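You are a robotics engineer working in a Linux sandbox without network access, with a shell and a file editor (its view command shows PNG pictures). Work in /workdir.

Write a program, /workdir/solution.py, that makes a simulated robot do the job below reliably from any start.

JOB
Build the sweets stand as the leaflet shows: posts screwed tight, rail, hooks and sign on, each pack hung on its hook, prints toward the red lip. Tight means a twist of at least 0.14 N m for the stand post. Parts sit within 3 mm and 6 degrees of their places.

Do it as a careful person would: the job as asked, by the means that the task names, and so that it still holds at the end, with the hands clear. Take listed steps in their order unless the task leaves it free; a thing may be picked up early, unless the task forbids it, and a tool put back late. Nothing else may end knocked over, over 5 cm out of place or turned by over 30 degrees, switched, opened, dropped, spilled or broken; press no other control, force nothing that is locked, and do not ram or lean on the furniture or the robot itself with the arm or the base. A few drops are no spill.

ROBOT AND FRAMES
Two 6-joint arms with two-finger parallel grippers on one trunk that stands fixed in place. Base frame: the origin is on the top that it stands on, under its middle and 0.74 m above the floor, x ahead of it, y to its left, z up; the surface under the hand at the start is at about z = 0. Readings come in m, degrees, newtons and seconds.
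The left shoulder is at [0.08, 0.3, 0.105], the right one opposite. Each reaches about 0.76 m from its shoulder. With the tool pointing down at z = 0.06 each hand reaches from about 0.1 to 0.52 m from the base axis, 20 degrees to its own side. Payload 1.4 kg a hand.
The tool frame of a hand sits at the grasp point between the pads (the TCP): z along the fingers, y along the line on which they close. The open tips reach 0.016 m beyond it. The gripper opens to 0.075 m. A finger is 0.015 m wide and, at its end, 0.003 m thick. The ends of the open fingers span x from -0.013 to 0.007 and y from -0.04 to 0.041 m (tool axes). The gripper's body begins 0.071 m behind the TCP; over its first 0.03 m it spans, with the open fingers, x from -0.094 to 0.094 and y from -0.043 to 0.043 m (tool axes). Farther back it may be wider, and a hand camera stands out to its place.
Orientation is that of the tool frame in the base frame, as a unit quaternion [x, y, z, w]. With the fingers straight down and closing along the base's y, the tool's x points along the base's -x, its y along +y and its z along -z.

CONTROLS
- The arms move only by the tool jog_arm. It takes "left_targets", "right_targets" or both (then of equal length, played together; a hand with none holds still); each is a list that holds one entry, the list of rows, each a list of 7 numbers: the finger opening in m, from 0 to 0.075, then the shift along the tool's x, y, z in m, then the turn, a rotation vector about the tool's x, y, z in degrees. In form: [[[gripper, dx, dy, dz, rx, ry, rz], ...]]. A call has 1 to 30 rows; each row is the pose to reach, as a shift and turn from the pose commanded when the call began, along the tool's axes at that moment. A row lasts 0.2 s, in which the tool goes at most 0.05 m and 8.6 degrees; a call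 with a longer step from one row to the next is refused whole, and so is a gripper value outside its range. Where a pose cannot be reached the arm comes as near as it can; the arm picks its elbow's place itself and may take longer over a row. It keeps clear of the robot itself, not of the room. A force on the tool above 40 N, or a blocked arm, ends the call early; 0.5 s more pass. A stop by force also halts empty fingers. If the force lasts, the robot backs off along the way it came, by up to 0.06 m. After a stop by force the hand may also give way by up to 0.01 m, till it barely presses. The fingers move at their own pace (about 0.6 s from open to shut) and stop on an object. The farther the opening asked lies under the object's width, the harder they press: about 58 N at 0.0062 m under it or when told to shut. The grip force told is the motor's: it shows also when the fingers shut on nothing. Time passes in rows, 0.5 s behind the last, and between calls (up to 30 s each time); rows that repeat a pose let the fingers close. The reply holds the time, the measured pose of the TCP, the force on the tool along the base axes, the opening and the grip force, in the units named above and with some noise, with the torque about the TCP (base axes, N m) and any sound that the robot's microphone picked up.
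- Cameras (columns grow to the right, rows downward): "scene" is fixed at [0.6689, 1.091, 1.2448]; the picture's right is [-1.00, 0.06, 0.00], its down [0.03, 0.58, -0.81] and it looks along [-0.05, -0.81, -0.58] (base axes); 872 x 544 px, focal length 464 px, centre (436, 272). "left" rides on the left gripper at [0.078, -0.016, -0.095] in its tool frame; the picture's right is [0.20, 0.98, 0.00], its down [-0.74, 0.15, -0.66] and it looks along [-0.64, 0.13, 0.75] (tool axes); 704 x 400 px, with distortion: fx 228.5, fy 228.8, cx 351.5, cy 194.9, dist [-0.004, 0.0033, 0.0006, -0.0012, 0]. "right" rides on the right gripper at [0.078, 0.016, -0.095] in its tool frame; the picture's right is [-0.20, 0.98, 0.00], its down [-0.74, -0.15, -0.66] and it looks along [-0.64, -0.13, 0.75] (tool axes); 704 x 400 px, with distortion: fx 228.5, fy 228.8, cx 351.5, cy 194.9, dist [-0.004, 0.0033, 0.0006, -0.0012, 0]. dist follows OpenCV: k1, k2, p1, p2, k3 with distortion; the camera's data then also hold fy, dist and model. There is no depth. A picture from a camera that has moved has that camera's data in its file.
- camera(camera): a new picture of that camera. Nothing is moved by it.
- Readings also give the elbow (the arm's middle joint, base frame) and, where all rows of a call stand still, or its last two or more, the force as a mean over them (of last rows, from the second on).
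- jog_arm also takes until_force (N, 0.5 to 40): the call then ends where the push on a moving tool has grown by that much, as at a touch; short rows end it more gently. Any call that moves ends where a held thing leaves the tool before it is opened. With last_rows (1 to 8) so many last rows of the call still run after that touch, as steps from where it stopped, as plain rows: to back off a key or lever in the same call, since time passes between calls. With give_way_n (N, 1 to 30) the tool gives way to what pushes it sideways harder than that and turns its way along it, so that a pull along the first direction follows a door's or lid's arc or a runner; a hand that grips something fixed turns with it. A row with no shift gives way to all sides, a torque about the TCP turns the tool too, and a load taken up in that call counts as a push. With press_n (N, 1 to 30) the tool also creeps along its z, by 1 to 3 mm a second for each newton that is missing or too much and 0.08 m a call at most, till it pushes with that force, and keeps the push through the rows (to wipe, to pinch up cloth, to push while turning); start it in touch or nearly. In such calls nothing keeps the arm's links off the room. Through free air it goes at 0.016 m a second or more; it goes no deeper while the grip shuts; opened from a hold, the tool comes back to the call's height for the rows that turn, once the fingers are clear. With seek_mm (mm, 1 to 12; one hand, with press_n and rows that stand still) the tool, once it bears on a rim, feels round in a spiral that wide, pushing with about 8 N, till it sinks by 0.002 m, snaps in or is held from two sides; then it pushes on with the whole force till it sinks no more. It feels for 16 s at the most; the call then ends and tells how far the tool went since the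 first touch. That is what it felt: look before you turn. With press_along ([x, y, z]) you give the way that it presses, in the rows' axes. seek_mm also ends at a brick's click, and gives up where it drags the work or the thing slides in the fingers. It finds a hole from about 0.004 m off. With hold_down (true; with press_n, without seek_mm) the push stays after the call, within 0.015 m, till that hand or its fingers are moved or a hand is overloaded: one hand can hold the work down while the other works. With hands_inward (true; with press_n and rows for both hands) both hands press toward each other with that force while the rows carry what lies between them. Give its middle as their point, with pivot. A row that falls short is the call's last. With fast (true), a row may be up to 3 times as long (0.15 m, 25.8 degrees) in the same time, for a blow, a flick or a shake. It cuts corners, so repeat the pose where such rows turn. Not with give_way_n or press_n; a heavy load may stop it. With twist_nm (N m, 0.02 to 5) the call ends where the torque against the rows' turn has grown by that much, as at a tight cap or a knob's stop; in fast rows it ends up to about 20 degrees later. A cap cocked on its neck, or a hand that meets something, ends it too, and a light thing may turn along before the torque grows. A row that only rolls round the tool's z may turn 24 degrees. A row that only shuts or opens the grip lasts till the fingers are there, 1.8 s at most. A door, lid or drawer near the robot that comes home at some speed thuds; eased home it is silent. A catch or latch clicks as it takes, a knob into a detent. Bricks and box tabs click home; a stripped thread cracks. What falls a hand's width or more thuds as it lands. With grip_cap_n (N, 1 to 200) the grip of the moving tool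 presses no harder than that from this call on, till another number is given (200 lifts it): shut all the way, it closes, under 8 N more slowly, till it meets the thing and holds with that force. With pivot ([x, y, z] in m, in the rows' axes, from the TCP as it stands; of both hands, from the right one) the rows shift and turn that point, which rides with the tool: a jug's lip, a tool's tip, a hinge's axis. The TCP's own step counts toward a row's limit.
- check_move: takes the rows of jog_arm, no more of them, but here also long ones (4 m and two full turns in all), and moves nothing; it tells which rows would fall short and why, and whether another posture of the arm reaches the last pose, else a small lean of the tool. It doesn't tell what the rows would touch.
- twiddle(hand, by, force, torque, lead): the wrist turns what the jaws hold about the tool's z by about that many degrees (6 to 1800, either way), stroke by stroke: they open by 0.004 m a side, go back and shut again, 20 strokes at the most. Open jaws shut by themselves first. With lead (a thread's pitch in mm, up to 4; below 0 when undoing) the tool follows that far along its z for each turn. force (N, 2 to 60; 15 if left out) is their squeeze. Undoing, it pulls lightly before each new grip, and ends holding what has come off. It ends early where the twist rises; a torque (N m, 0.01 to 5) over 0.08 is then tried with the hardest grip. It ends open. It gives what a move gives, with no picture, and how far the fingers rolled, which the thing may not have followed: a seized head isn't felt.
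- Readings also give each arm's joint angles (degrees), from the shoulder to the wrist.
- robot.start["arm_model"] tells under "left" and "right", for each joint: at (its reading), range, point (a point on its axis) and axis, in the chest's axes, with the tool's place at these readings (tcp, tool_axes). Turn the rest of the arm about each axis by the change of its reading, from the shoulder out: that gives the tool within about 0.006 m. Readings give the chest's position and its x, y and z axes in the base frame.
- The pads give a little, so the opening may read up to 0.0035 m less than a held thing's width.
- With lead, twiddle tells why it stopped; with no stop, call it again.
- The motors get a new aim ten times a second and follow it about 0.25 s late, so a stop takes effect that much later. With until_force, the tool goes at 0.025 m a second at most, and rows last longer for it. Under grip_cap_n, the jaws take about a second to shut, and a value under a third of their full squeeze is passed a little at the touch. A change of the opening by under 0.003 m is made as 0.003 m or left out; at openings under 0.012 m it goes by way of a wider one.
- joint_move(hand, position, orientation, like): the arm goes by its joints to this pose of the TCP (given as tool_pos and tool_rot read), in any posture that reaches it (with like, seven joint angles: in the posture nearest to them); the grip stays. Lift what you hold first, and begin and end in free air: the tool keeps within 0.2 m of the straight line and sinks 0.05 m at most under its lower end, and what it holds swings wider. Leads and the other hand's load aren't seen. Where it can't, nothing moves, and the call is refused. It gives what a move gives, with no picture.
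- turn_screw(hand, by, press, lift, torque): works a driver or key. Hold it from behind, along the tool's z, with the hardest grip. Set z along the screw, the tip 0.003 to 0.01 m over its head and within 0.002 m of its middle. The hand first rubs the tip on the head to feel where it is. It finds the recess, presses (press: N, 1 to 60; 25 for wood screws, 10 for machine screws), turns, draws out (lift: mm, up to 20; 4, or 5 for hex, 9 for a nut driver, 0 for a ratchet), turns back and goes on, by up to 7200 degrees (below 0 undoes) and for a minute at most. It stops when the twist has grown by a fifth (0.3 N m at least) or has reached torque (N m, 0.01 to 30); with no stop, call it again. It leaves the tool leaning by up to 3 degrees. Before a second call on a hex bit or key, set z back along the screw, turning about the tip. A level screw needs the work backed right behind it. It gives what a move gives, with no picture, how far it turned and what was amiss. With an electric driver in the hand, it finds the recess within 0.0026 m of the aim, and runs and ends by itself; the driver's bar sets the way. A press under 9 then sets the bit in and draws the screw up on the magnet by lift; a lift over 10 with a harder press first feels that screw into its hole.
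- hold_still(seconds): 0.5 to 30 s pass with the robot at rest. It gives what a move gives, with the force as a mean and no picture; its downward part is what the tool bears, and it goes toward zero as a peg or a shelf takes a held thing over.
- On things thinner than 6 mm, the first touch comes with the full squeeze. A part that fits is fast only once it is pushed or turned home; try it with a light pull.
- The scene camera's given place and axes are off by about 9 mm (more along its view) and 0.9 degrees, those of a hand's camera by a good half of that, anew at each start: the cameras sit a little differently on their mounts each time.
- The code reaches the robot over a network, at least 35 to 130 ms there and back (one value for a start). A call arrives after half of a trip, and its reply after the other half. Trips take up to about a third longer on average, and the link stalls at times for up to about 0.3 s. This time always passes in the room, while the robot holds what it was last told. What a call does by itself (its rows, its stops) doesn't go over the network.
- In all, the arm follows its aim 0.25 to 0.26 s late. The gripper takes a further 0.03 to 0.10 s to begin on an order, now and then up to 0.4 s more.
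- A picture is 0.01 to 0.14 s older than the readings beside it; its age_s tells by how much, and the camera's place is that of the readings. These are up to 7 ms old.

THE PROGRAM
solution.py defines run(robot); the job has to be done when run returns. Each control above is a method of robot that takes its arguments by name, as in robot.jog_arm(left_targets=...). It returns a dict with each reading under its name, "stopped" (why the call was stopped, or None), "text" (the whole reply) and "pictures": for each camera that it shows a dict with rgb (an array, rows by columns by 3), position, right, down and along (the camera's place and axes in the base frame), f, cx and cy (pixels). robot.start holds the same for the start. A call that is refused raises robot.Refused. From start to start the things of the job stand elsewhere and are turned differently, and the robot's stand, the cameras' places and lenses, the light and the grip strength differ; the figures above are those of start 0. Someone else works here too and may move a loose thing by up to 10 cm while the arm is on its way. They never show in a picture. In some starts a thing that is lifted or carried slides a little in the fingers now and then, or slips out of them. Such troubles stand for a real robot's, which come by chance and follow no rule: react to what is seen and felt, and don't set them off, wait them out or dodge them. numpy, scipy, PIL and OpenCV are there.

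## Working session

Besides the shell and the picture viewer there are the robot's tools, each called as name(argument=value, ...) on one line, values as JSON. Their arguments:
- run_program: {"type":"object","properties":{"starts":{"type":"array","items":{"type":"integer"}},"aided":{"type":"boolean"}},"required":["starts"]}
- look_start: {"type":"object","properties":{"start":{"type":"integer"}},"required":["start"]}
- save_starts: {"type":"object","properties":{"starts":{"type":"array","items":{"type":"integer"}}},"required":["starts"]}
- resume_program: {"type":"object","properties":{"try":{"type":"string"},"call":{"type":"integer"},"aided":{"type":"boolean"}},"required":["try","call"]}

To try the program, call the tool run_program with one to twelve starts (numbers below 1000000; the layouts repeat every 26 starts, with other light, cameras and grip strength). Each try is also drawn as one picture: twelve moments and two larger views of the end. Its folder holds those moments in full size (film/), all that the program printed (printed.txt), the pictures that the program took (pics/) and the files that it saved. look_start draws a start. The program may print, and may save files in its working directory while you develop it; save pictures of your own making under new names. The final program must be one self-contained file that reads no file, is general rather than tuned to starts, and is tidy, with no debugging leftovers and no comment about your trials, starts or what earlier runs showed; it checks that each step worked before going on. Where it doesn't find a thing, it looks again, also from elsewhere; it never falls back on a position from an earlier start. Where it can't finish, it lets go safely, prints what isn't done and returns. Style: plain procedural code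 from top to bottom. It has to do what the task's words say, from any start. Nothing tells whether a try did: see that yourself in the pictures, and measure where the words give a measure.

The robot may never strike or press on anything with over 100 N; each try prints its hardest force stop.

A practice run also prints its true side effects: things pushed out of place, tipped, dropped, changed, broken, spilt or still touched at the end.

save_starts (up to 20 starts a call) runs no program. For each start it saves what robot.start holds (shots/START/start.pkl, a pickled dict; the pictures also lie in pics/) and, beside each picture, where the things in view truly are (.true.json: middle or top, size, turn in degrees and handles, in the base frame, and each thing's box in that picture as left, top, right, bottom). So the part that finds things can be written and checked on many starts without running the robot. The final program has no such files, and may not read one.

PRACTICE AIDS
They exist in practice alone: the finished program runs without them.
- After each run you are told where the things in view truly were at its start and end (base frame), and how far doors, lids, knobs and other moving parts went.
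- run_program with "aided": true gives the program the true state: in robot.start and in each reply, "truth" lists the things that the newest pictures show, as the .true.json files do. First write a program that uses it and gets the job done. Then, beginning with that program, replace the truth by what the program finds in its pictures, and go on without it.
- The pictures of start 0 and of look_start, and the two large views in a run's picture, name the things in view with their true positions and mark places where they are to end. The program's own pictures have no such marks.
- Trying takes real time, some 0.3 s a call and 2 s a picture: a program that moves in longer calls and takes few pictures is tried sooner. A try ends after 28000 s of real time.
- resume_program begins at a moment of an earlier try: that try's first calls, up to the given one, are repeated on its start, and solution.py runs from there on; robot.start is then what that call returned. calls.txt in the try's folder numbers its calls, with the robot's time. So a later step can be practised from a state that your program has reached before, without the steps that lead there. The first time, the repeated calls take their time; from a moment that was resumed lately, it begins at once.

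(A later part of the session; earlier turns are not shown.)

```bash
cd /workdir/dev; cat src/50_vision.py
```

```text
# ---------------------------------------------------------------- pictures

EDGE_ERROR = spread(0.15, 0.03)
SIZE_ERROR = 0.4 * MM
GAMMA = 1.7
SURPRISE = 40
BENCH = 0.08, 0.55, 0.49


def ramp(x, zero, one):
    return np.clip((x - zero) / (one - zero), 0, 1)


def colour_maps(rgb):
    """For each colour, how well each pixel fits it, from 0 to 1. The picture is scaled so that white is 1."""
    hue, tint, light = cv2.split(cv2.cvtColor(rgb.astype(np.float32), cv2.COLOR_RGB2HSV))
    dark = ramp(light, 0.43, 0.3) * ramp(tint * light, 0.14, 0.1)

    def coloured(middle, width, least):
        near = ramp(np.abs((hue - middle + 180) % 360 - 180), width + 4, width - 4)
        return np.maximum(near * ramp(tint, least - 0.08, least + 0.08), 0.45 * dark)

    return {"white": ramp(tint, 0.27, 0.17) * ramp(light, 0.36, 0.5), "black": dark,
            "any": np.ones_like(hue), "metal": 0.2 + 0.8 * ramp(tint * light, 0.2, 0.11),
            "red": coloured(358, 17, 0.42), "yellow": coloured(46, 15, 0.54),
            "green": coloured(145, 32, 0.28), "blue": coloured(220, 20, 0.28), "purple": coloured(275, 30, 0.3)}


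def make_view(hand, picture):
    rgb = cv2.GaussianBlur(picture["rgb"].astype(np.float32) ** GAMMA, (0, 0), 0.6) ** (1 / GAMMA)
    return SimpleNamespace(hand=hand, camera=hand + " camera", rgb=rgb, size=rgb.shape[1::-1],
                           maps=colour_maps(rgb / arms[hand].white),
                           failed={}, searched=[],  # DEV
                           focal=np.array([picture["f"], picture.get("fy", picture["f"])]),
                           centre=np.array([picture["cx"], picture["cy"]]), dist=picture.get("dist", np.zeros(5)))


def project(view, points):
    """Pixels of points in the camera's frame."""
    x, y = (points[:, :2] / np.maximum(points[:, 2:], 0.005)).T
    k1, k2, p1, p2, k3 = view.dist
    r2 = np.minimum(x * x + y * y, 5)
    radial = 1 + r2 * (k1 + r2 * (k2 + r2 * k3))
    return np.c_[x * radial + 2 * p1 * x * y + p2 * (r2 + 2 * x * x),
                 y * radial + p1 * (r2 + 2 * y * y) + 2 * p2 * x * y] * view.focal + view.centre


def pixel_slopes(view, X, points, normals):
    """How far the points move along these picture directions as their frame X is nudged."""
    seen = apply(X, points)
    flat = normals * view.focal / seen[:, 2:]
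    along = np.c_[flat, -(flat * seen[:, :2]).sum(1) / seen[:, 2]] @ X[:3, :3]
    return np.c_[along, np.cross(points, along)]


def hand_solids(T, width, with_camera=True):
    """The solids of a hand at the pose T, each with its pose."""
    fingers = [(one, T @ frame(np.diag([1, side, 1]), (0, side * width / 2, 0))) for side in (-1, 1) for one in FINGER]
    return fingers + [(one, T) for one in PALM + [CAMERA_BODY] * with_camera]


def seat_of(name):
    """The piece of the wooden block in which a hook waits."""
    waiting = KIND[name] == "hook" and parent[name] is None and value[name][2, 2] > 0.97
    return [HOOK_SEAT] if waiting else []


def screens(view, but):
    """All solids that may hide a part, with their poses seen from the camera."""
    back = inverse(pose(view.camera))
    found = [pair for hand in HANDS for pair in hand_solids(back @ pose(hand), arms[hand].width, hand != view.hand)]
    for name in KIND:
        if name in value:
            X = back @ pose(name)
            found += [(one, X) for one in SHAPES[KIND[name]].solids * (name not in but) + seat_of(name)]
    return found


def unhidden(solids, points):
    """Which points (camera's frame) no solid hides."""
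    free = np.ones(len(points), bool)
    for one, X in solids:
        back = inverse(X)
        free[free] = ~crossed(one, back[:3, 3], apply(back, points[free]))
    return free


def outline(view, model, X, others, spacing=3):
    """The edge points of a part at X that show in the picture, with their outward directions there."""
    points, tangents, one, two = model.edges.transpose(1, 0, 2)
    eye = unit(inverse(X)[:3, 3] - points)
    a, b = (eye * one).sum(1), (eye * two).sum(1)
    border = np.where(model.is_rim, a > 0.2, (a > 0) != (b > 0))
    crease = ~model.is_rim & (np.minimum(a, b) > 0.15) & ((one * two).sum(1) < 0.5)
    seen = apply(X, points)
    pixels = project(view, seen)
    keep = np.flatnonzero((border | crease) & (seen[:, 2] > 0.03)
                          & (pixels > 4).all(1) & (pixels < np.subtract(view.size, 5)).all(1))
    keep = keep[np.unique(pixels[keep] // spacing @ (1, 1000), return_index=True)[1]]
    keep = keep[unhidden([(one, X) for one in model.solids] + others, seen[keep])]
    along = unit(project(view, apply(X, points[keep] + 0.1 * MM * unit(tangents[keep]))) - pixels[keep])
    normals = np.c_[-along[:, 1], along[:, 0]]
    outward = np.where(model.is_rim[:, None], two, one + two)[keep]
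    outward = project(view, apply(X, points[keep] + 0.1 * MM * outward)) - pixels[keep]
    normals *= np.sign((normals * outward).sum(1, keepdims=True) + 1e-9)
    within = 1.03 * (seen[keep] - np.c_[2.5 * normals / view.focal, np.zeros(len(keep))] * seen[keep, 2:])
    clear = np.ones(len(keep), bool)
    for printed in model.solids:
        if inverse(X)[:3, 3] @ printed.facing > printed.corners[0] @ printed.facing:
            clear &= unhidden([(printed, X)], within) | (model.edge_colour[keep] == printed.colour)
    keep = keep[clear]
    _, edge, counts = np.unique(np.c_[tangents, one, two][keep].round(3), axis=0, return_inverse=True, return_counts=True)
    return SimpleNamespace(points=points[keep], pixels=pixels[keep], normals=normals[clear],
                           weights=1 / (1 + counts[edge.ravel()] / 10),
                           border=border[keep], colours=model.edge_colour[keep])


def profiles(image, pixels, normals, steps):
    """The image along the normal of each point, averaged over three pixels along its edge."""
    total = 0
    for side in (-1, 0, 1):
        at = (pixels + side * normals[:, ::-1] * (1, -1))[:, None] + steps[:, None] * normals[:, None]
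        total = total + cv2.remap(image, at.astype(np.float32), None, cv2.INTER_CUBIC, borderMode=cv2.BORDER_REPLICATE)
    return total / 3


def edge_scores(view, line, reach):
    """Along each point's normal: the steps in pixels, and how good an edge in the part's colour lies there."""
    steps = np.arange(-2 * int(reach + 4), 2 * int(reach + 4) + 1) / 2
    rgb = profiles(view.rgb, line.pixels, line.normals, steps).clip(0)
    contrast, slope = (np.linalg.norm(np.roll(tones, -1, 1) - np.roll(tones, 1, 1), axis=2) for tones in (rgb, rgb ** GAMMA))
    fit = np.ones_like(slope)
    for colour in set(line.colours):
        chosen = line.colours == colour
        fit[chosen] = profiles(view.maps[colour], line.pixels[chosen], line.normals[chosen], steps).clip(0, 1)
    within = np.maximum(np.roll(fit, 3, 1), np.roll(fit, 6, 1))
    beyond = np.minimum(np.roll(fit, -3, 1), np.roll(fit, -6, 1))
    colours = np.where(line.border[:, None], within * (1 - 0.5 * beyond), 0.7 * np.maximum(within, beyond))
    before, after = np.roll(slope, 1, 1), np.roll(slope, -1, 1)
    peaks = (slope >= before) & (slope > after) & (contrast > 2.5) & (np.abs(steps) <= reach)
    finer = (0.25 * (before - after) / np.minimum(before - 2 * slope + after, -1e-6)).clip(-0.5, 0.5)
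    return steps + finer, peaks * colours * contrast / (contrast + 8)


def best_nudge(view, line, J, doubt, reach):
    """Tries many small motions of an outline at once, ever closer round the best, for the one with most edges."""
    scores = edge_scores(view, line, reach)[1] * line.weights[:, None]
    columns, rows = np.arange(scores.shape[1]), np.arange(len(scores))[:, None]
    prior, random = np.linalg.inv(doubt), np.random.default_rng(0)
    mean, cloud = np.zeros(6), np.linalg.inv(prior / 2 + J.T @ J / len(J) / (0.35 * reach) ** 2)
    for _ in range(9):
        blur = max(0.8, 0.4 * np.sqrt(((J @ cloud) * J).sum(1).mean()))
        blurred = scores.copy()
        for by in range(1, int(5 * blur)):
            wider = np.maximum(scores[:, (columns - by).clip(0)], scores[:, (columns + by).clip(max=columns[-1])])
            blurred = np.maximum(blurred, wider * np.exp(-0.5 * (by / 2 / blur) ** 2))
        tries = mean + random.standard_normal((800, 6)) @ np.linalg.cholesky(cloud).T
        at = np.rint(2 * J @ tries.T + columns[-1] / 2).astype(int).clip(0, columns[-1])
        total = blurred[rows, at].sum(0) - 0.1 * ((tries @ prior) * tries).sum(1)
        best = tries[np.argsort(-total)[:30]]
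        mean, cloud = best.mean(0), np.cov(best.T) + 0.1 * cloud
        if blur == 0.8:
            break
    return mean


def fit_edges(view, trace, expected, doubt, limit=24):
    """Fits a pose (camera's frame) to the picture's edges. trace(X) gives the outline at the pose X."""
    X, prior = expected, np.linalg.inv(doubt)
    for stage in range(4):
        line = trace(X)
        if line.border.sum() < 10:
            return None
        J = pixel_slopes(view, X, line.points, line.normals)
        if stage < 2:
            reach = min(limit, 2 + 4 * np.sqrt(((J @ doubt) * J).sum(1).max()))
            X, limit = X @ nudge(best_nudge(view, line, J, doubt, reach)), max(4, reach / 3)
            continue
        steps, scores = edge_scores(view, line, 2.5)
        best = np.arange(len(steps)), (scores * np.exp(-0.5 * (steps / 1.2) ** 2)).argmax(1)
        targets, quality = line.pixels + steps[best][:, None] * line.normals, scores[best]
        for _ in range(3):
            miss = ((targets - project(view, apply(X, line.points))) * line.normals).sum(1)
            J = pixel_slopes(view, X, line.points, line.normals)
            weight = line.weights * quality / (1 + (miss / 0.6) ** 2) / 0.6 ** 2
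            H, pull = J.T @ (J * weight[:, None]), J.T @ (weight * miss)
            last, X = X, X @ nudge(np.linalg.solve(H + prior, pull + prior @ as_nudge(inverse(X) @ expected)))
    noise = np.linalg.inv(H + np.diag(spread(200, 60) ** -2))
    measured, noise = last @ nudge(noise @ pull), noise + np.diag(EDGE_ERROR ** 2)
    farther = (line.points.mean(0) - inverse(X)[:3, 3]) * SIZE_ERROR / np.linalg.norm(line.points.std(0))
    noise[:3, :3] += np.outer(farther, farther)
    good = (quality > 0.1) & (np.abs(miss) < 1.3)
    return SimpleNamespace(pose=X, measured=measured, noise=noise, line=line, good=good, size=line.border.sum(),
                           support=support(J[line.border], good[line.border]), share=good[line.border].mean())


def support(J, good):
    """The share of an outline that the picture bears out, along the direction in which it is least."""
    ways = unit(J[:, :3])
    return eigvalsh(ways[good].T @ ways[good] + 4 * good.mean() * np.eye(3), ways.T @ ways + 4 * np.eye(3))[0]


def surprise(view, name, fit):
    """How far a fit lies from what was believed, in squared standard deviations."""
    expected, J = relative(name, view.camera)
    off = as_nudge(inverse(expected) @ fit.measured)
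    return off @ np.linalg.solve(J @ cov @ J.T + fit.noise, off)


def fit_part(view, name):
    expected, J = relative(name, view.camera)
    model, others = SHAPES[KIND[name]], screens(view, [name])
    return fit_edges(view, lambda X: outline(view, model, X, others), expected, J @ cov @ J.T)


def calibrate_mount(view):
    """The open fingers show how the camera sits on its hand."""
    shares = np.linspace(0.1, 0.9, 9)[:, None, None]
    ends = np.concatenate([(FINGER_EDGES + (0, arms[view.hand].width / 2, 0)) * (1, side, 1) for side in (-1, 1)])
    points = (ends[:, 0] + shares * (ends[:, 1] - ends[:, 0])).reshape(-1, 3)
    tangents = np.tile(ends[:, 1] - ends[:, 0], (len(shares), 1))

    def trace(X):
        pixels = project(view, apply(X, points))
        along = unit(project(view, apply(X, points + 0.01 * tangents)) - pixels)
        return SimpleNamespace(points=points, pixels=pixels, normals=along[:, ::-1] * (1, -1),
                               weights=np.full(len(points), 0.5), border=np.ones(len(points), bool),
                               colours=np.full(len(points), "any"))

    expected, J = relative(view.hand, view.camera)
    fit = fit_edges(view, trace, expected, J @ cov @ J.T, limit=40)
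    if fit.support > 0.7:
        insist(view.hand, view.camera, fit.measured, fit.noise)
    return fit


def paint(view, solids, canvas, corner=(0, 0), ink=1):
    for one, X in solids:
        seen = apply(X, one.corners)
        if seen[:, 2].min() > 0.005:
            hull = cv2.convexHull(((project(view, seen) - corner) * 16).astype(np.int32))
            cv2.fillConvexPoly(canvas, hull, ink, shift=4)
    return canvas


def overlap(view, model, X, blob, open_to_view):
    """How well the part's silhouette at X, in its colours, covers a blob of the picture: 0 to 1."""
    seen = apply(X, model.corners)
    pixels = project(view, seen)
    (x0, y0), (x1, y1) = (bound.clip(0, view.size).astype(int) for bound in (pixels.min(0), pixels.max(0) + 1))
    if x1 <= x0 or y1 <= y0 or seen[:, 2].min() < 0.01:
        return 0
    window, eye = np.s_[y0:y1, x0:x1], inverse(X)[:3, 3]
    agrees = np.full((y1 - y0, x1 - x0), np.nan, np.float32)
    for one in model.solids:
        if np.median(np.ptp(one.corners, axis=0)) > 12 * MM and (eye - one.corners[0]) @ one.facing >= 0:
            drawn = paint(view, [(one, X)], np.zeros(agrees.shape, np.uint8), (x0, y0)) > 0
            np.copyto(agrees, view.maps[one.colour][window], where=drawn)
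    drawn = (agrees >= 0) & open_to_view[window]
    return agrees[drawn].sum() / (drawn.sum() + blob.area - (blob.mask[window] & drawn).sum())


def climb(score, X, step):
    """Shifts and turns a pose on the level as long as its score grows."""
    best = score(X)
    for scale in (1, 0.5, 0.25, 0.125):
        for _ in range(8):
            around = shift(*X[:3, 3])
            moves = [around @ nudge(np.eye(6)[axis] * size * scale * side) @ inverse(around) @ X
                     for axis, size in ((0, step), (1, step), (5, 12 * DEG)) for side in (-1, 1)]
            scores = [score(move) for move in moves]
            if max(scores) <= best:
                break
            best, X = max(scores), moves[np.argmax(scores)]
    return best, X


def guesses(view, name):
    """Poses in the room at which the part would look like some blob of the picture, the best first."""
    model, camera = SHAPES[KIND[name]], pose(view.camera)
    back, blank = inverse(camera), np.zeros(view.size[::-1], np.uint8)
    covered = cv2.dilate(paint(view, screens(view, view.missed), blank), np.ones((5, 5))) > 0
    mask = cv2.morphologyEx(((view.maps[model.colour] > 0.5) & ~covered).astype(np.uint8), cv2.MORPH_OPEN, np.ones((2, 2)))
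    count, labels, stats, centres = cv2.connectedComponentsWithStats(mask)
    length = np.ptp(model.solids[0].corners, axis=0).max()
    middles = [one.corners.mean(0) for one in model.solids[:2] if one.colour == model.colour]
    found = []
    for label in np.flatnonzero(stats[1:, 4] > 40) + 1:
        ray = camera[:3, :3] @ np.r_[(centres[label] - view.centre) / view.focal, 1]
        blob = SimpleNamespace(mask=labels == label, area=stats[label, 4])

        def score(X, blob=blob):
            return overlap(view, model, back @ X, blob, ~covered)

        for rest, sigma in RESTS[KIND[name]]:
            seeds = []
            for middle in apply(rest, np.array(middles)):
                depth = (middle[2] - camera[2, 3]) / min(ray[2], -1e-6)
                x, y, _ = camera[:3, 3] + depth * ray
                extent = stats[label, 2:4].max() * depth / view.focal[0]
                if BENCH[0] < x < BENCH[1] and abs(y) < BENCH[2] and 0.3 < extent / length < 3.5:
                    seeds += [shift(x, y) @ turn(z=yaw) @ shift(*-middle[:2]) @ rest for yaw in range(0, 360, 15)]
            seed = max(seeds, key=score, default=None)
            if seeds and score(seed) > 0.15:
                found.append((*climb(score, seed, min(length / 3, 0.016)), score, sigma))
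    return sorted((guess for guess in found if guess[0] > 0.5), key=lambda guess: -guess[0])[:3]


def set_down(name, X, sigma):
    """Starts a part afresh at X, with a spread that is given along the room's axes."""
    assume(name, X, np.zeros(6))
    loosen(name, sigma, frame(X[:3, :3].T))


def middle_of(name):
    return apply(pose(name), SHAPES[KIND[name]].solids[0].corners.mean(0))


def search(view, name):
    """Looks all over the picture for a loose part. Where it is found, it is taken to be there from now on."""
    saved, best = (dict(value), dict(parent), cov.copy()), None
    for _, X, likeness, sigma in guesses(view, name):
        around = shift(*apply(X, SHAPES[KIND[name]].solids[0].corners.mean(0)))
        for yaw in {"hook": (0, 90, 180, 270), "post": (0,)}.get(KIND[name], (0, 180)):
            set_down(name, around @ turn(z=yaw) @ inverse(around) @ X, sigma)
            fit = fit_part(view, name)
            if fit and fit.size >= 25:
                fit.merit = fit.support + fit.share + likeness(pose(view.camera) @ fit.pose)
                if best is None or fit.merit > best[0].merit:
                    best = fit, value[name], sigma
    value.clear()
    value.update(saved[0])
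    parent.update(saved[1])
    cov[:] = saved[2]
    if best is None or best[0].support < 0.72 or best[0].merit < 2.3:
        return None
    fit, X, sigma = best
    if name not in value or surprise(view, name, fit) > SURPRISE:
        set_down(name, X, sigma)
    return fit


def take_in(view, name, fit):
    fit.surprise = surprise(view, name, fit)  # DEV
    insist(name, view.camera, fit.measured, fit.noise)
    view.fits[name] = fit
    if name == "foot":
        on_white = (fit.line.pixels - 4 * fit.line.normals)[fit.good & (fit.line.colours == "white")]
        if len(on_white) > 100:
            x, y = on_white.astype(int).T
            arms[view.hand].white = np.median(view.rgb[y, x], axis=0)


def let_slide(name, mm, degrees):
    """A held part may slide between the pads and turn about the line on which they close."""
    loosen(name, spread((mm, mm / 10, mm), (degrees / 10, degrees, degrees / 10)), inverse(value[name]) @ PINCH)


def agrees(view, name, fit):
    return fit is not None and fit.support > 0.55 and surprise(view, name, fit) < SURPRISE


def study(view, loose):
    """Takes in all that a picture shows. Loose parts that are not where they were are searched for."""
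    view.fits, view.missed, gone = {}, [], []
    for name in KIND:
        fit = fit_part(view, name) if name in value else None
        if name == arms[view.hand].holds and not agrees(view, name, fit):
            let_slide(name, 4, 6)
            fit = fit_part(view, name)
        if agrees(view, name, fit):
            take_in(view, name, fit)
        elif name not in value or fit:
            view.missed.append(name)
            view.failed[name] = fit  # DEV
            if fit: fit.surprise = surprise(view, name, fit)  # DEV
            if fit and fit.size >= 25 and fit.share < 0.4:
                gone.append(name)
    for name in [name for name in view.missed if name in loose]:
        fit = search(view, name)
        if fit:
            take_in(view, name, fit)
            view.missed.remove(name)
            view.searched.append(name)  # DEV
            for twin in loose:
                if twin != name and twin in value and np.linalg.norm(middle_of(twin) - middle_of(name)) < 12 * MM:
                    del value[twin]
        elif name in gone and name in value and name != "foot":
            del value[name]
```

```bash
cd /workdir/dev; cat src/70_handling.py
```

```text
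# ---------------------------------------------------------------- taking and placing

HOVER = 30 * MM
LEANING = [attitude(heading, pitch) for pitch in (10, 16, 20, 23, 26, 30) for heading in (-90, 90)]


def handling(tips, attitudes, width, opening, squeeze=200):
    """How a kind of part is held: where the fingertips go (mm) and how the tool may stand, in the part's frame."""
    grasps = [shift(*np.multiply(tip, MM)) @ way @ inverse(TIP) for way in attitudes for tip in tips]
    return SimpleNamespace(grasps=grasps, width=width * MM, opening=opening * MM, squeeze=squeeze)


HANDLING = {"post": handling([(0, 0, 72)], [attitude(heading, 0) for heading in range(0, 360, 30)], 26, 48),
            "rail": handling([(0, 0, 6)], LEANING, 30, 48),
            "hook": handling([(0, 0, 12.5)], LEANING, 18, 28),
            "sign": handling([(-11.7, 0, 34)], LEANING, 3, 22),
            **{colour + " pack": handling([(0, 18, 72)], LEANING, 3, 20, 20) for colour in PACKS}}
blocked = []


def ease(hand, goal, opening, cloud, lift):
    """From 0 to 1: how much room the joints and the hand have at a pose and above it. 0 if it won't do."""
    arm, least = arms[hand], 1
    for T in (goal, shift(z=lift) @ goal):
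        q = reach(hand, T)
        if q is None:
            return 0
        least = min(least, np.minimum(q - arm.low, arm.high - q).min() / (4 * DEG))
    solids = hand_solids(goal, opening)
    room = min(clearance(solids, cloud, board=False), clearance(solids, cloud) * 3)
    return min(least, np.interp(room, (MM, 3 * MM, 10 * MM), (0, 0.6, 1)))


def awkwardness(hand, T):
    """From 0 to about 1: how far the tool stands from the shoulder, leans, and looks away from the bench's middle."""
    outward = T[:3, 3] - apply(arms[hand].chest, arms[hand].points[0])
    inward = unit(np.array([0.3, 0, T[2, 3]]) - T[:3, 3])
    return np.linalg.norm(outward[:2]) + (1 + T[2, 2]) + 0.1 * (1 + T[:3, 0] @ inward)


def merit(hand, goal, opening, cloud, lift):
    return ease(hand, goal, opening, cloud, lift) * (1 - 0.25 * awkwardness(hand, goal))


def choose_grasp(names, places, lift):
    """The part, hand, grasp and place that leave the most room both where the part is and where it goes."""
    how, options = HANDLING[KIND[names[0]]], []
    for hand in HANDS:
        clouds = {name: obstacles(hand, [name, other_hand(hand)]) for name in names}
        for grasp in how.grasps:
            here, name = max((merit(hand, pose(name) @ grasp, how.opening, clouds[name], HOVER)
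                              * 0.5 ** sum(apart(pose(name) @ grasp, T)[1] < 2 * DEG for T, who in blocked if who == name),
                              name) for name in names)
            options += [(here * merit(hand, pose("foot") @ place @ grasp, how.opening, clouds[name], lift),
                         name, hand, grasp, place) for place in places if here > 0]
    best = max(options, key=lambda option: option[0], default=[0])
    if best[0] <= 0:
        raise Trouble(f"no hand can bring the {KIND[names[0]]} to its place")
    return best[1:]


def forget(name):
    value.pop(name, None)
    parent[name] = None


def find(robot, kind):
    """The loose parts of a kind whose place is known. If there is none, the hands look around for one."""
    wanted = [name for name in loose_parts() if KIND[name] == kind]
    if not any(name in value for name in wanted):
        next((view for view in views_around(robot, wanted) if set(wanted) & set(view.fits)), None)
    if not any(name in value for name in wanted):
        raise Trouble(f"the {kind} is nowhere to be seen")
    return [name for name in wanted if name in value]


def check_still_there(robot, hand, name):
    """Looks whether a loose part lies where the hand is heading for."""
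    aimed = pose(name)
    for doubt in (1, 3):
        loosen(name, spread((doubt, doubt, 0), (0, 0, 1.5 * doubt)), frame(aimed[:3, :3].T))
        if name in look(robot, hand, [name]).fits or name not in value:
            break
    else:
        forget(name)
    if name not in value or apart(aimed, pose(name))[0] > 6 * MM or apart(aimed, pose(name))[1] > 8 * DEG:
        raise Trouble(f"the {name} is not where the hand reached for it")


def settle(robot, hand, goal, within=0.7 * MM):
    """Moves the fingertips to a pose, and tells by how much they still miss it."""
    for tries in range(6):
        glide(robot, hand, goal)
        miss = np.linalg.norm(apply(pose(hand), TIP[:3, 3]) - apply(goal, TIP[:3, 3]))
        if miss < within * (1 + 0.2 * tries) or (tries >= 2 and miss > 4 * MM):
            break
    return miss


def grips(hand, name):
    return -2 * MM < HANDLING[KIND[name]].width - arms[hand].width < min(4 * MM, HANDLING[KIND[name]].width - MM)


def pick(robot, hand, name, grasp):
    """Takes a loose part and lifts it."""
    how = HANDLING[KIND[name]]
    set_grip(robot, hand, how.opening)
    depth = SHAPES[KIND[name]].corners[:, 2].max() - apply(grasp, TIP[:3, 3])[2]
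    travel(robot, hand, solve(hand, shift(z=depth + 15 * MM) @ pose(name) @ grasp, reach(hand, pose(name) @ grasp))[0])
    check_still_there(robot, hand, name)
    settle(robot, hand, shift(z=depth + 3 * MM) @ pose(name) @ grasp, 1.5 * MM)
    check_still_there(robot, hand, name)
    glide(robot, hand, shift(z=3 * MM) @ pose(name) @ grasp)
    check_still_there(robot, hand, name)
    if settle(robot, hand, pose(name) @ grasp) > 2.5 * MM:
        blocked.append((pose(name) @ grasp, name))
        raise Trouble(f"the {hand} hand did not get down to the {name}")
    dlog("grasp off", mmdeg(inverse(pose(name) @ grasp) @ pose(hand)))  # DEV
    set_grip(robot, hand, 0, grip_cap_n=how.squeeze)
    dlog("width", arms[hand].width)  # DEV
    if not grips(hand, name):
        set_grip(robot, hand, how.opening)
        raise Trouble(f"the fingers missed the {name}")
    take_hold(hand, name, grasp)
    rise(robot, hand, HOVER)


def take_hold(hand, name, grasp):
    """The pads centre the part between them and turn it flat to them."""
    hand_over(name, hand)
    arms[hand].holds = name
    axes = grasp @ PINCH
    loosen(name, spread((0.4, 1.5, 0.3), (1.5, 0.5, 1.5)), axes)
    insist(name, hand, inverse(grasp), turned_spread(spread((50, 0.3, 50), (0.5, 50, 0.5)), axes))


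def check_grip(hand):
    name = arms[hand].holds
    if not grips(hand, name):
        arms[hand].holds = None
        forget(name)
        raise Trouble(f"the {name} has slipped out of the fingers")


def watch(robot, hand):
    """Looks at what the hand holds and at the stand."""
    name = arms[hand].holds
    check_grip(hand)
    for slide in (0.3, 6):
        let_slide(name, slide, slide)
        view = look(robot, hand, ["foot"])
        dlog("inhand", name, mmdeg(value[name]), dev_truth(robot, hand))  # DEV
        if name in view.fits:
            return view
    raise Trouble(f"the {name} is not in the hand as it should be")


def tool_for(name, place):
    """Where the tool has to be for the part that it holds to lie at a place of the stand."""
    return pose("foot") @ place @ inverse(value[name])


def fetch(robot, kind, places, lift):
    """Takes a part of a kind, unless a hand has one, and carries it over the best of its places."""
    hand = next((hand for hand in HANDS if arms[hand].holds), None)
    if hand is None:
        name, hand, grasp, place = choose_grasp(find(robot, kind), places, lift)
        dlog("FETCH", name, hand, mmdeg(grasp), "pitch %.0f" % (np.arccos(-grasp[2, 2]) / DEG))  # DEV
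        park(robot, other_hand(hand))
        pick(robot, hand, name, grasp)
        places = [place]
    name = arms[hand].holds
    watch(robot, hand)
    place = min(places, key=lambda place: solve(hand, tool_for(name, place), LOOKOUTS[1])[1])
    seed = reach(hand, tool_for(name, place))
    travel(robot, hand, solve(hand, tool_for(name, shift(z=lift) @ place), LOOKOUTS[1] if seed is None else seed)[0])
    watch(robot, hand)
    return name, hand, place


def offsets(name, place, points):
    """How far these points of the part (mm) lie from where they belong, in the stand's axes."""
    points = np.multiply(points, MM)
    return apply(relative(name, "foot")[0], points) - apply(place, points)


def line_up(robot, hand, place, points, within, along=2):
    """Brings the held part to a place until a picture shows its points in line with it."""
    name = arms[hand].holds

    def miss():
        off = np.abs(offsets(name, place, points))
        dlog("off", (offsets(name, place, points) / MM).round(1).tolist(), mmdeg(inverse(place) @ relative(name, "foot")[0]))  # DEV
        return max(off[:, along].max() / (2.5 * MM), np.linalg.norm(np.delete(off, along, 1), axis=1).max() / within)

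    for allowed in (1, 1, 1.25, 1.5, 2):
        for _ in range(5):
            glide(robot, hand, tool_for(name, place))
            check_grip(hand)
            if miss() < allowed:
                break
        watch(robot, hand)
        if miss() < 1.2 * allowed:
            return
    raise Trouble(f"the {name} does not get in line with its place")


def ease_in(robot, hand, place, distances, points, way=(0, 0, 1)):
    """Moves the held part toward a place step by step, and tells how far out (mm, along the way) it has stayed."""
    name, lagged = arms[hand].holds, False
    for distance in distances:
        glide(robot, hand, tool_for(name, shift(*np.multiply(way, distance * MM)) @ place), pace=0.004, free=False)
        check_grip(hand)
        out = offsets(name, place, points) @ way / MM
        dlog("ease", distance, (offsets(name, place, points) / MM).round(1).tolist(), arms[hand].force)  # DEV
        if out.mean() > distance + (3 if lagged else 5):
            break
        lagged = out.mean() > distance + 1.5
    return out.mean()


def seek(robot, hand):
    """Feels round for the hole under the held part, and pushes the part in."""
    reply = send(robot, hand, [arms[hand].aim] * 4, press_n=8, seek_mm=5, press_along=(-pose(hand)[2, :3]).tolist())
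    dlog("seek", [v for k, v in reply.items() if "went" in k])  # DEV
    regain_aim(robot, hand)
    check_grip(hand)


def let_go(robot, hand):
    """Opens the fingers. From now on the part rides with the stand."""
    arm = arms[hand]
    name, arm.holds = arm.holds, None
    hand_over(name, "foot")
    loosen(name, spread(1.5, 1.5))
    set_grip(robot, hand, HANDLING[KIND[name]].opening)


def rise(robot, hand, by):
    """Lifts the hand straight up as far as it can, and lets it lean for the rest."""
    start = pose(hand)
    for _ in range(3):
        way, done = [arms[hand].q], pose(hand)[2, 3] - start[2, 3]
        if done > by - 5 * MM:
            break
        for height in np.linspace(done, by, int((by - done) / 0.01) + 2)[1:]:
            way.append(solve(hand, shift(z=height) @ start, way[-1], care=0.05)[0])
        drive(robot, hand, way[1:], pace=0.008)
    regain_aim(robot, hand)
```

```bash
cd /workdir/dev; cat src/80_job.py src/90_dev.py; cat r.sh sub.py
```

```text
# ---------------------------------------------------------------- the steps of the leaflet

RAIL_AT = shift(STUD_X * MM, 0, (PLATE + POST_BODY) * MM)
ON_RAIL = shift(z=RAIL_HEIGHT * MM) @ RAIL_AT
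ENDS = [(0, STUD_Y, 0), (0, -STUD_Y, 0)]
TIGHT = 0.2
HANG_X, PACK_HOLE, HOLE_PLAY = 40, 83, 3
HOOK_TIPPED = shift(9 * MM) @ turn(y=5) @ shift(-9 * MM)


def part_at(kind, place):
    """The part of that kind which has been put at a place of the stand, if any."""
    return next((name for name in KIND if KIND[name] == kind and parent.get(name) == "foot"
                 and apart(value[name], place)[0] < 20 * MM), None)


def seen_at(robot, hand, name, place, play):
    """Looks at a part that should be at a place of the stand to within its play, and tells how far off it is."""
    assume(name, place, play, on="foot")
    if name not in look(robot, hand, ["foot"]).fits:
        rise(robot, hand, HOVER)
        if not any(name in view.fits for view in views_around(robot, ["foot"])):
            forget(name)
            raise Trouble(f"the {name} is not at its place")
    dlog("SEEN", name, mmdeg(inverse(place) @ value[name]), "+-", mmdeg(np.sqrt(np.diag(cov)[SLOT[name]])))  # DEV
    return as_nudge(inverse(place) @ value[name])


def hold_foot(robot, hand, side):
    """Presses the foot down, well away from the stud on that side."""
    cloud = obstacles(hand, ["foot"])
    spots = [shift(0, -side * y * MM, PLATE * MM) @ attitude(heading, 0) @ inverse(TIP)
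             for y in (110, 80, 50) for heading in range(0, 360, 30)]
    merits = [merit(hand, pose("foot") @ spot, 0, cloud, HOVER)
              * clearance(hand_solids(pose("foot") @ shift(z=HOVER) @ spot, 0), cloud) for spot in spots]
    if max(merits) <= 0:
        raise Trouble("there is no room to hold the foot down")
    spot = spots[np.argmax(merits)]
    set_grip(robot, hand, 0, grip_cap_n=200)
    travel(robot, hand, solve(hand, pose("foot") @ shift(z=HOVER) @ spot, reach(hand, pose("foot") @ spot))[0])
    look(robot, hand, ["foot"])
    glide(robot, hand, pose("foot") @ shift(z=2 * MM) @ spot)
    send(robot, hand, [arms[hand].aim] * 8, press_n=12, hold_down=True)


def wrist_stroke(hand, axis):
    """Joint readings for the longest clockwise turn, up to half a turn, that the tool can make about an upright axis."""
    arm, cloud = arms[hand], obstacles(hand, KIND)
    x, y = -(inverse(axis) @ pose(hand))[:2, 0]
    heading, sides = np.arctan2(y, x) / DEG, []
    for step in (6.5, -6.5):
        q, side = arm.q, []
        for i in range(1, 28):
            goal = axis @ attitude(heading + i * step, 0)
            q, miss = solve(hand, goal, q, margin=2.5 * DEG)
            if miss > 0.2 * MM or clearance(hand_solids(goal, OPEN), cloud) < 15 * MM:
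                break
            side.append(q)
        sides.append(side)
    back = sides[0][:max(14, 27 - len(sides[1]))][::-1]
    return back, ([solve(hand, axis @ attitude(heading, 0), arm.q)[0]] + sides[1])[:28 - len(back)]


def screw_tight(robot, hand, name, stud):
    """Turns a post stroke by stroke, until it is seen to be down and has stopped the wrist twice in a row."""
    axis = pose("foot") @ stud @ shift(z=HANDLING["post"].grasps[0][2, 3] + 2 * MM)
    back, ahead = wrist_stroke(hand, axis)
    stroke, at, stops, stopped = back + ahead, len(back), 0, False
    if len(stroke) < 8:
        raise Trouble("there is no room to turn the " + name)
    for _ in range(2500 // int(6.5 * len(stroke))):
        regain_aim(robot, hand)
        drive(robot, hand, stroke[at::-1])
        assume(name, stud, spread((0.1, 0.1, 3), 0.1), on="foot")
        down = name in look(robot, hand).fits and value[name][2, 3] < stud[2, 3] + 1.5 * MM
        stops = (stopped and down) * (1 + stops * (at < 5))
        dlog("stroke", at, len(stroke), stopped, mmdeg(inverse(stud) @ value[name]))  # DEV
        if stops == 2:
            return insist(name, "foot", stud, np.diag(spread(0.2, 0.1) ** 2))
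        set_grip(robot, hand, 0, grip_cap_n=200)
        if not grips(hand, name):
            set_grip(robot, hand, HANDLING["post"].opening)
            forget(name)
            raise Trouble(f"the {name} is not on its stud")
        reply = drive(robot, hand, stroke[1:], free=False, first=[arms[hand].aim @ turn(z=3)], twist_nm=TIGHT)
        at, stopped = np.linalg.norm(np.array(stroke) - arms[hand].q, axis=1).argmin(), "torque" in (reply["stopped"] or "")
        set_grip(robot, hand, HANDLING["post"].opening)
    raise Trouble(f"the {name} does not get tight")


def reach_over(robot, name, height):
    """Brings an open hand over a part of the stand, ready to take it again."""
    how = HANDLING[KIND[name]]
    clouds = {hand: obstacles(hand, [name, other_hand(hand)]) for hand in HANDS}
    best, hand, grasp = max(((merit(hand, pose(name) @ grasp, how.opening, clouds[hand], 5 * MM), hand, grasp)
                             for hand in HANDS for grasp in how.grasps), key=lambda option: option[0])
    if best <= 0:
        raise Trouble(f"no hand reaches the {name}")
    park(robot, other_hand(hand))
    set_grip(robot, hand, how.opening)
    travel(robot, hand, solve(hand, shift(z=height) @ pose(name) @ grasp, reach(hand, pose(name) @ grasp), care=0.05)[0])
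    return hand, grasp


def fit_post(robot, side):
    stud = shift(STUD_X * MM, side * STUD_Y * MM, PLATE * MM)
    name = part_at("post", stud)
    if name:
        hand, grasp = reach_over(robot, name, 65 * MM)
        settle(robot, hand, pose(name) @ grasp, 1.5 * MM)
    else:
        name, hand, place = fetch(robot, "post", [stud @ turn(z=angle) for angle in range(0, 360, 30)], 25 * MM)
        line_up(robot, hand, shift(z=(STUD_TOP - PLATE + 3) * MM) @ place, [(0, 0, 0)], 0.7 * MM)
        if ease_in(robot, hand, place, (9, 6, 4), [(0, 0, 0)]) > 8:
            seek(robot, hand)
            if offsets(name, place, [(0, 0, 0)])[0, 2] > 8 * MM:
                raise Trouble(f"the {name} did not go onto its stud")
        let_go(robot, hand)
    hold_foot(robot, other_hand(hand), side)
    screw_tight(robot, hand, name, stud)
    rise(robot, other_hand(hand), HOVER)
    rise(robot, hand, 2 * HOVER)


def lay_on_pins(robot, kind, places, mouth, back=0):
    """Lowers the rail or the sign onto both pins. The mouth is the height (mm) at which it may first touch."""
    name, hand, place = fetch(robot, kind, places, (mouth + 18) * MM)
    aim = shift(-back * MM) @ place
    line_up(robot, hand, shift(z=(mouth + 5) * MM) @ aim, ENDS, 1 * MM)
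    dev_save("over" + kind)  # DEV
    if ease_in(robot, hand, aim, [mouth - 2, *range(mouth - 6, 0, -5), -1], ENDS) > 4:
        raise Trouble(f"the {name} did not go onto the pins")
    let_go(robot, hand)
    rise(robot, hand, 45 * MM)
    off = seen_at(robot, hand, name, place, spread((0.4, 0.4, 2), (1, 0.5, 0.15)))
    if off[2] + abs(off[3]) * STUD_Y * MM > 5 * MM:
        raise Trouble(f"the {name} is not down")
    insist(name, "foot", place, np.diag(spread((5, 5, 0.2), (0.05, 0.3, 5)) ** 2))


def fit_rail(robot):
    if not part_at("rail", RAIL_AT):
        lay_on_pins(robot, "rail", [RAIL_AT, RAIL_AT @ turn(z=180)], POST_TOP - POST_BODY)


def fit_sign(robot):
    if not part_at("sign", ON_RAIL):
        lay_on_pins(robot, "sign", [ON_RAIL], 18, back=0.7)


def fit_hook(robot, y):
    place, peg = shift(y=y * MM) @ ON_RAIL, [(0, 0, -PEG)]
    name = part_at("hook", place)
    if name:
        hand = reach_over(robot, name, 20 * MM)[0]
    else:
        name, hand, _ = fetch(robot, "hook", [place], 30 * MM)
        line_up(robot, hand, shift(z=(PEG + 4) * MM) @ place, peg, 0.8 * MM)
        if ease_in(robot, hand, place, (13, 10, 6, 1.5), peg) > 6:
            seek(robot, hand)
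            if offsets(name, place, peg)[0, 2] > 6 * MM:
                raise Trouble(f"the {name} did not go into its hole")
            glide(robot, hand, shift(z=2 * MM) @ pose(hand), free=False)
        let_go(robot, hand)
        rise(robot, hand, 20 * MM)
    for _ in range(4):
        off = seen_at(robot, hand, name, place, spread((0.4, 0.4, 3), (0.3, 0.5, 6)))
        if off[2] < 2.5 * MM and abs(off[5]) < 2.5 * DEG:
            return insist(name, "foot", place, np.diag(spread((5, 5, 0.2), 50) ** 2))
        value[name] = place
        hand, grasp = reach_over(robot, name, 20 * MM)
        settle(robot, hand, shift(z=9 * MM) @ pose(name) @ grasp)
        settle(robot, hand, shift(z=1 * MM) @ pose(name) @ grasp)
        set_grip(robot, hand, 0, grip_cap_n=20)
        set_grip(robot, hand, HANDLING["hook"].opening)
        rise(robot, hand, 20 * MM)
    raise Trouble(f"the {name} does not sit straight")


def hang_pack(robot, kind, y):
    hook = part_at("hook", shift(y=y * MM) @ ON_RAIL)
    along, hole = unit(ROD[1] - ROD[0]), [(0, 0, PACK_HOLE)]
    on_rod = ROD[0] + along * (HANG_X - ROD[0, 0]) / along[0]
    tip = np.linalg.norm(ROD[1] - on_rod)

    def threaded(out):
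        """The pack's pose with the rod's line through the middle of its hole, that far out from where it is to hang."""
        return shift(*apply(value[hook], (on_rod + out * along) * MM) - (0, 0, PACK_HOLE * MM))

    name, hand, _ = fetch(robot, kind, [threaded(tip + 22)], 0)
    try:
        line_up(robot, hand, threaded(tip + 6), hole, 0.9 * MM, along=0)
        line_up(robot, hand, threaded(tip + 5), hole, 0.9 * MM, along=0)
        dev_save("before" + name)  # DEV
        if ease_in(robot, hand, threaded(0), (tip, tip - 6), hole, along) > tip - 2.5 or hook not in watch(robot, hand).fits:
            raise Trouble(f"the rod did not go through the {name}")
        ease_in(robot, hand, threaded(0), (tip - 13, 1), hole, along)
        line_up(robot, hand, shift(z=-2 * MM) @ threaded(0), hole, 1 * MM)
    except Trouble:
        if arms[hand].holds:
            ease_in(robot, hand, threaded(0), (tip + 22,), hole, along)
        raise
    let_go(robot, hand)
    rise(robot, hand, 45 * MM)
    value[hook] = value[hook] @ HOOK_TIPPED
    loosen(hook, spread(0.3, (0.5, 1.5, 1.5)))
    seen_at(robot, hand, name, shift(z=-HOLE_PLAY * MM) @ threaded(0), spread((3, 1.5, 1), (2, 3, 5)))


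def clear_up(robot):
    """After a trouble: both hands go up, with whatever they still hold."""
    for hand in HANDS:
        if arms[hand].holds and not grips(hand, arms[hand].holds):
            forget(arms[hand].holds)
            arms[hand].holds = None
        if np.abs(arms[hand].q - PARKED).max() > 5 * DEG:
            rise(robot, hand, HOVER)


def put_down(robot, hand):
    """Lays what the hand holds on a free spot of the board."""
    name, cloud = arms[hand].holds, obstacles(hand)
    here = pose(hand)
    sunk = shift(z=BOARD_TOP + MM - apply(pose(name), SHAPES[KIND[name]].corners)[:, 2].min()) @ here
    goals = [shift(x - here[0, 3], y - here[1, 3]) @ sunk for x in (0.33, 0.37, 0.41) for y in np.arange(-0.3, 0.31, 0.05)]
    goal = max((goal for goal in goals if reach(hand, goal) is not None), default=None,
               key=lambda goal: clearance(with_load(hand, goal, OPEN), cloud, board=False))
    if goal is not None:
        travel(robot, hand, solve(hand, shift(z=HOVER) @ goal, reach(hand, goal))[0])
        glide(robot, hand, goal, pace=0.005, free=False)
        let_go(robot, hand)
        hand_over(name, None)
        rise(robot, hand, 2 * HOVER)


def attempt(robot, step, *arguments, tries=5):
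    for _ in range(tries):
        try:
            step(robot, *arguments)
            return True
        except (Trouble, robot.Refused) as trouble:
            print("Trying again:", trouble)
            dlog("TROUBLE", trouble, dev_truth(robot, "left", ""), dev_truth(robot, "right", ""))  # DEV
            dev_save(f"trouble{DEV.calls}")  # DEV
            clear_up(robot)
    return False


def withdraw(robot, hand):
    if arms[hand].holds:
        put_down(robot, hand)
    park(robot, hand)


STEPS = [("the left post", fit_post, 1), ("the right post", fit_post, -1), ("the rail", fit_rail),
         *[(f"the hook at {y} mm", fit_hook, y) for y in HOOK_Y[::-1]], ("the sign", fit_sign),
         *[(f"the {colour} pack", hang_pack, colour + " pack", y) for colour, y in zip(PACKS, HOOK_Y)]]


def build(robot, steps):
    for done, (_, *step) in enumerate(steps):
        dev_save(f"step{len(STEPS) - len(steps) + done}")  # DEV
        if not attempt(robot, *step):
            print("Not done:", ", ".join(label for label, *_ in steps[done:]))
            break
    for hand in HANDS:
        attempt(robot, withdraw, hand, tries=2)


def run(robot):
    robot = DevRobot(robot)  # DEV
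    set_up_arms(robot.start)
    survey(robot)
    build(robot, STEPS)
# DEV{
DEV = SimpleNamespace(n=0, robot=None, calls=0, quiet=False, last=None)


def dev_overlay(view, s=2):
    im = cv2.resize(np.clip(view.rgb, 0, 255).astype(np.uint8)[:, :, ::-1], None, fx=s, fy=s, interpolation=cv2.INTER_CUBIC)
    for f in {**view.failed, **view.fits}.values():
        if f is None:
            continue
        for p, g, b in zip(f.line.pixels, f.good, f.line.border):
            cv2.circle(im, tuple(np.round(((p + .5) * s - .5) * 16).astype(int)), int(8 + 3 * s),
                       ((0, 255, 0) if b else (255, 255, 0)) if g else ((255, 0, 255) if b else (0, 128, 255)), -1, cv2.LINE_AA, 4)
    return np.ascontiguousarray(im[::-1, ::-1])


def dev_view(view):
    DEV.n += 1
    if DEV.robot is None:
        return
    cv2.imwrite(f"o{DEV.n:03d}.jpg", dev_overlay(view), [cv2.IMWRITE_JPEG_QUALITY, 88])
    short = lambda n: n[:2] + n[-1] if n[-1] != "k" else n[:3]
    dlog(f"o{DEV.n}", view.hand[0], *["%s%s:%.2f/%d" % ("*" * (n in view.searched), short(n), f.support, f.surprise) for n, f in view.fits.items()],
         "|", *["%s:%.2f/%d" % (short(n), f.support, f.surprise) for n, f in view.failed.items() if f])


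def dlog(*a):
    if DEV.robot is not None:
        with open("log.txt", "a") as f:
            print(f"[{DEV.calls}]", *a, file=f)


def mmdeg(v):
    v = as_nudge(v) if np.ndim(v) == 2 else v
    return "(" + " ".join("%.1f" % x for x in np.r_[v[:3] / MM, v[3:] / DEG]) + ")"


def dev_save(tag):
    dlog("CHECKPOINT", tag)
    pickle.dump((DEV.calls, DEV.n, value, parent, cov, arms), open(f"cp_{tag.replace(' ', '')}.pkl", "wb"))


def dev_load(blob):
    DEV.calls, DEV.n, v, p, c, a = pickle.loads(blob)
    value.update(v), parent.update(p), arms.update(a)
    cov[:] = c


def dev_truth(robot, hand, *names):
    if not names:
        return [(t["name"][:9], t["centre"], t["yaw"], t.get("tilt")) for t in DEV.last.get("truth", []) if np.linalg.norm(np.subtract(t["centre"], pose(hand)[:3, 3])) < 0.075]
    return [(t["name"][:9], t["centre"], t["yaw"], t.get("tilt")) for t in robot.camera(camera=hand).get("truth", []) if any(n in t["name"] for n in names) and "leaf" not in t["name"]]


class DevRobot:
    def __init__(self, robot):
        self.robot, self.start, self.Refused = robot, robot.start, robot.Refused
        DEV.robot = self

    def __getattr__(self, name):
        def call(**k):
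            try:
                r = getattr(self.robot, name)(**k)
            finally:
                DEV.calls += 1
            DEV.last = r
            opts = {a: b for a, b in k.items() if "targets" not in a and a not in ("position", "orientation", "like", "camera", "hand")}
            if name not in ("camera", "joint_move") and (opts or r.get("stopped") or "sound" in r["text"].lower() or "heard" in r["text"].lower()):
                keys = [key for key in r if key not in ("text", "pictures", "truth", "stopped") and not key.startswith(("left", "right", "chest"))]
                dlog(name, opts, r.get("stopped"), {key: r[key] for key in keys})
            return r
        return call
# DEV}
#!/bin/bash
# r.sh run tag 'statements' : build a resume program; prints the call number
cd /workdir/dev
cat > er.py <<E
def run(robot):
    dev_load(open('/workdir/runs/$1/cp_$2.pkl','rb').read());robot=DevRobot(robot)
    $3
E
./build.py $4 er.py
python -c "import pickle;print('call',pickle.load(open('/workdir/runs/$1/cp_$2.pkl','rb'))[0])"
def sub(f,a,b,n=1):
    f='/workdir/dev/src/'+f
    s=open(f).read(); assert s.count(a)>=1,(f,a); open(f,'w').write(s.replace(a,b) if n==0 else s.replace(a,b,n))
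def between(f,a,b,new):
    f='/workdir/dev/src/'+f
    s=open(f).read(); i=s.index(a); j=s.index(b,i+1) if b else len(s)
    open(f,'w').write(s[:i]+new+s[j:])
```

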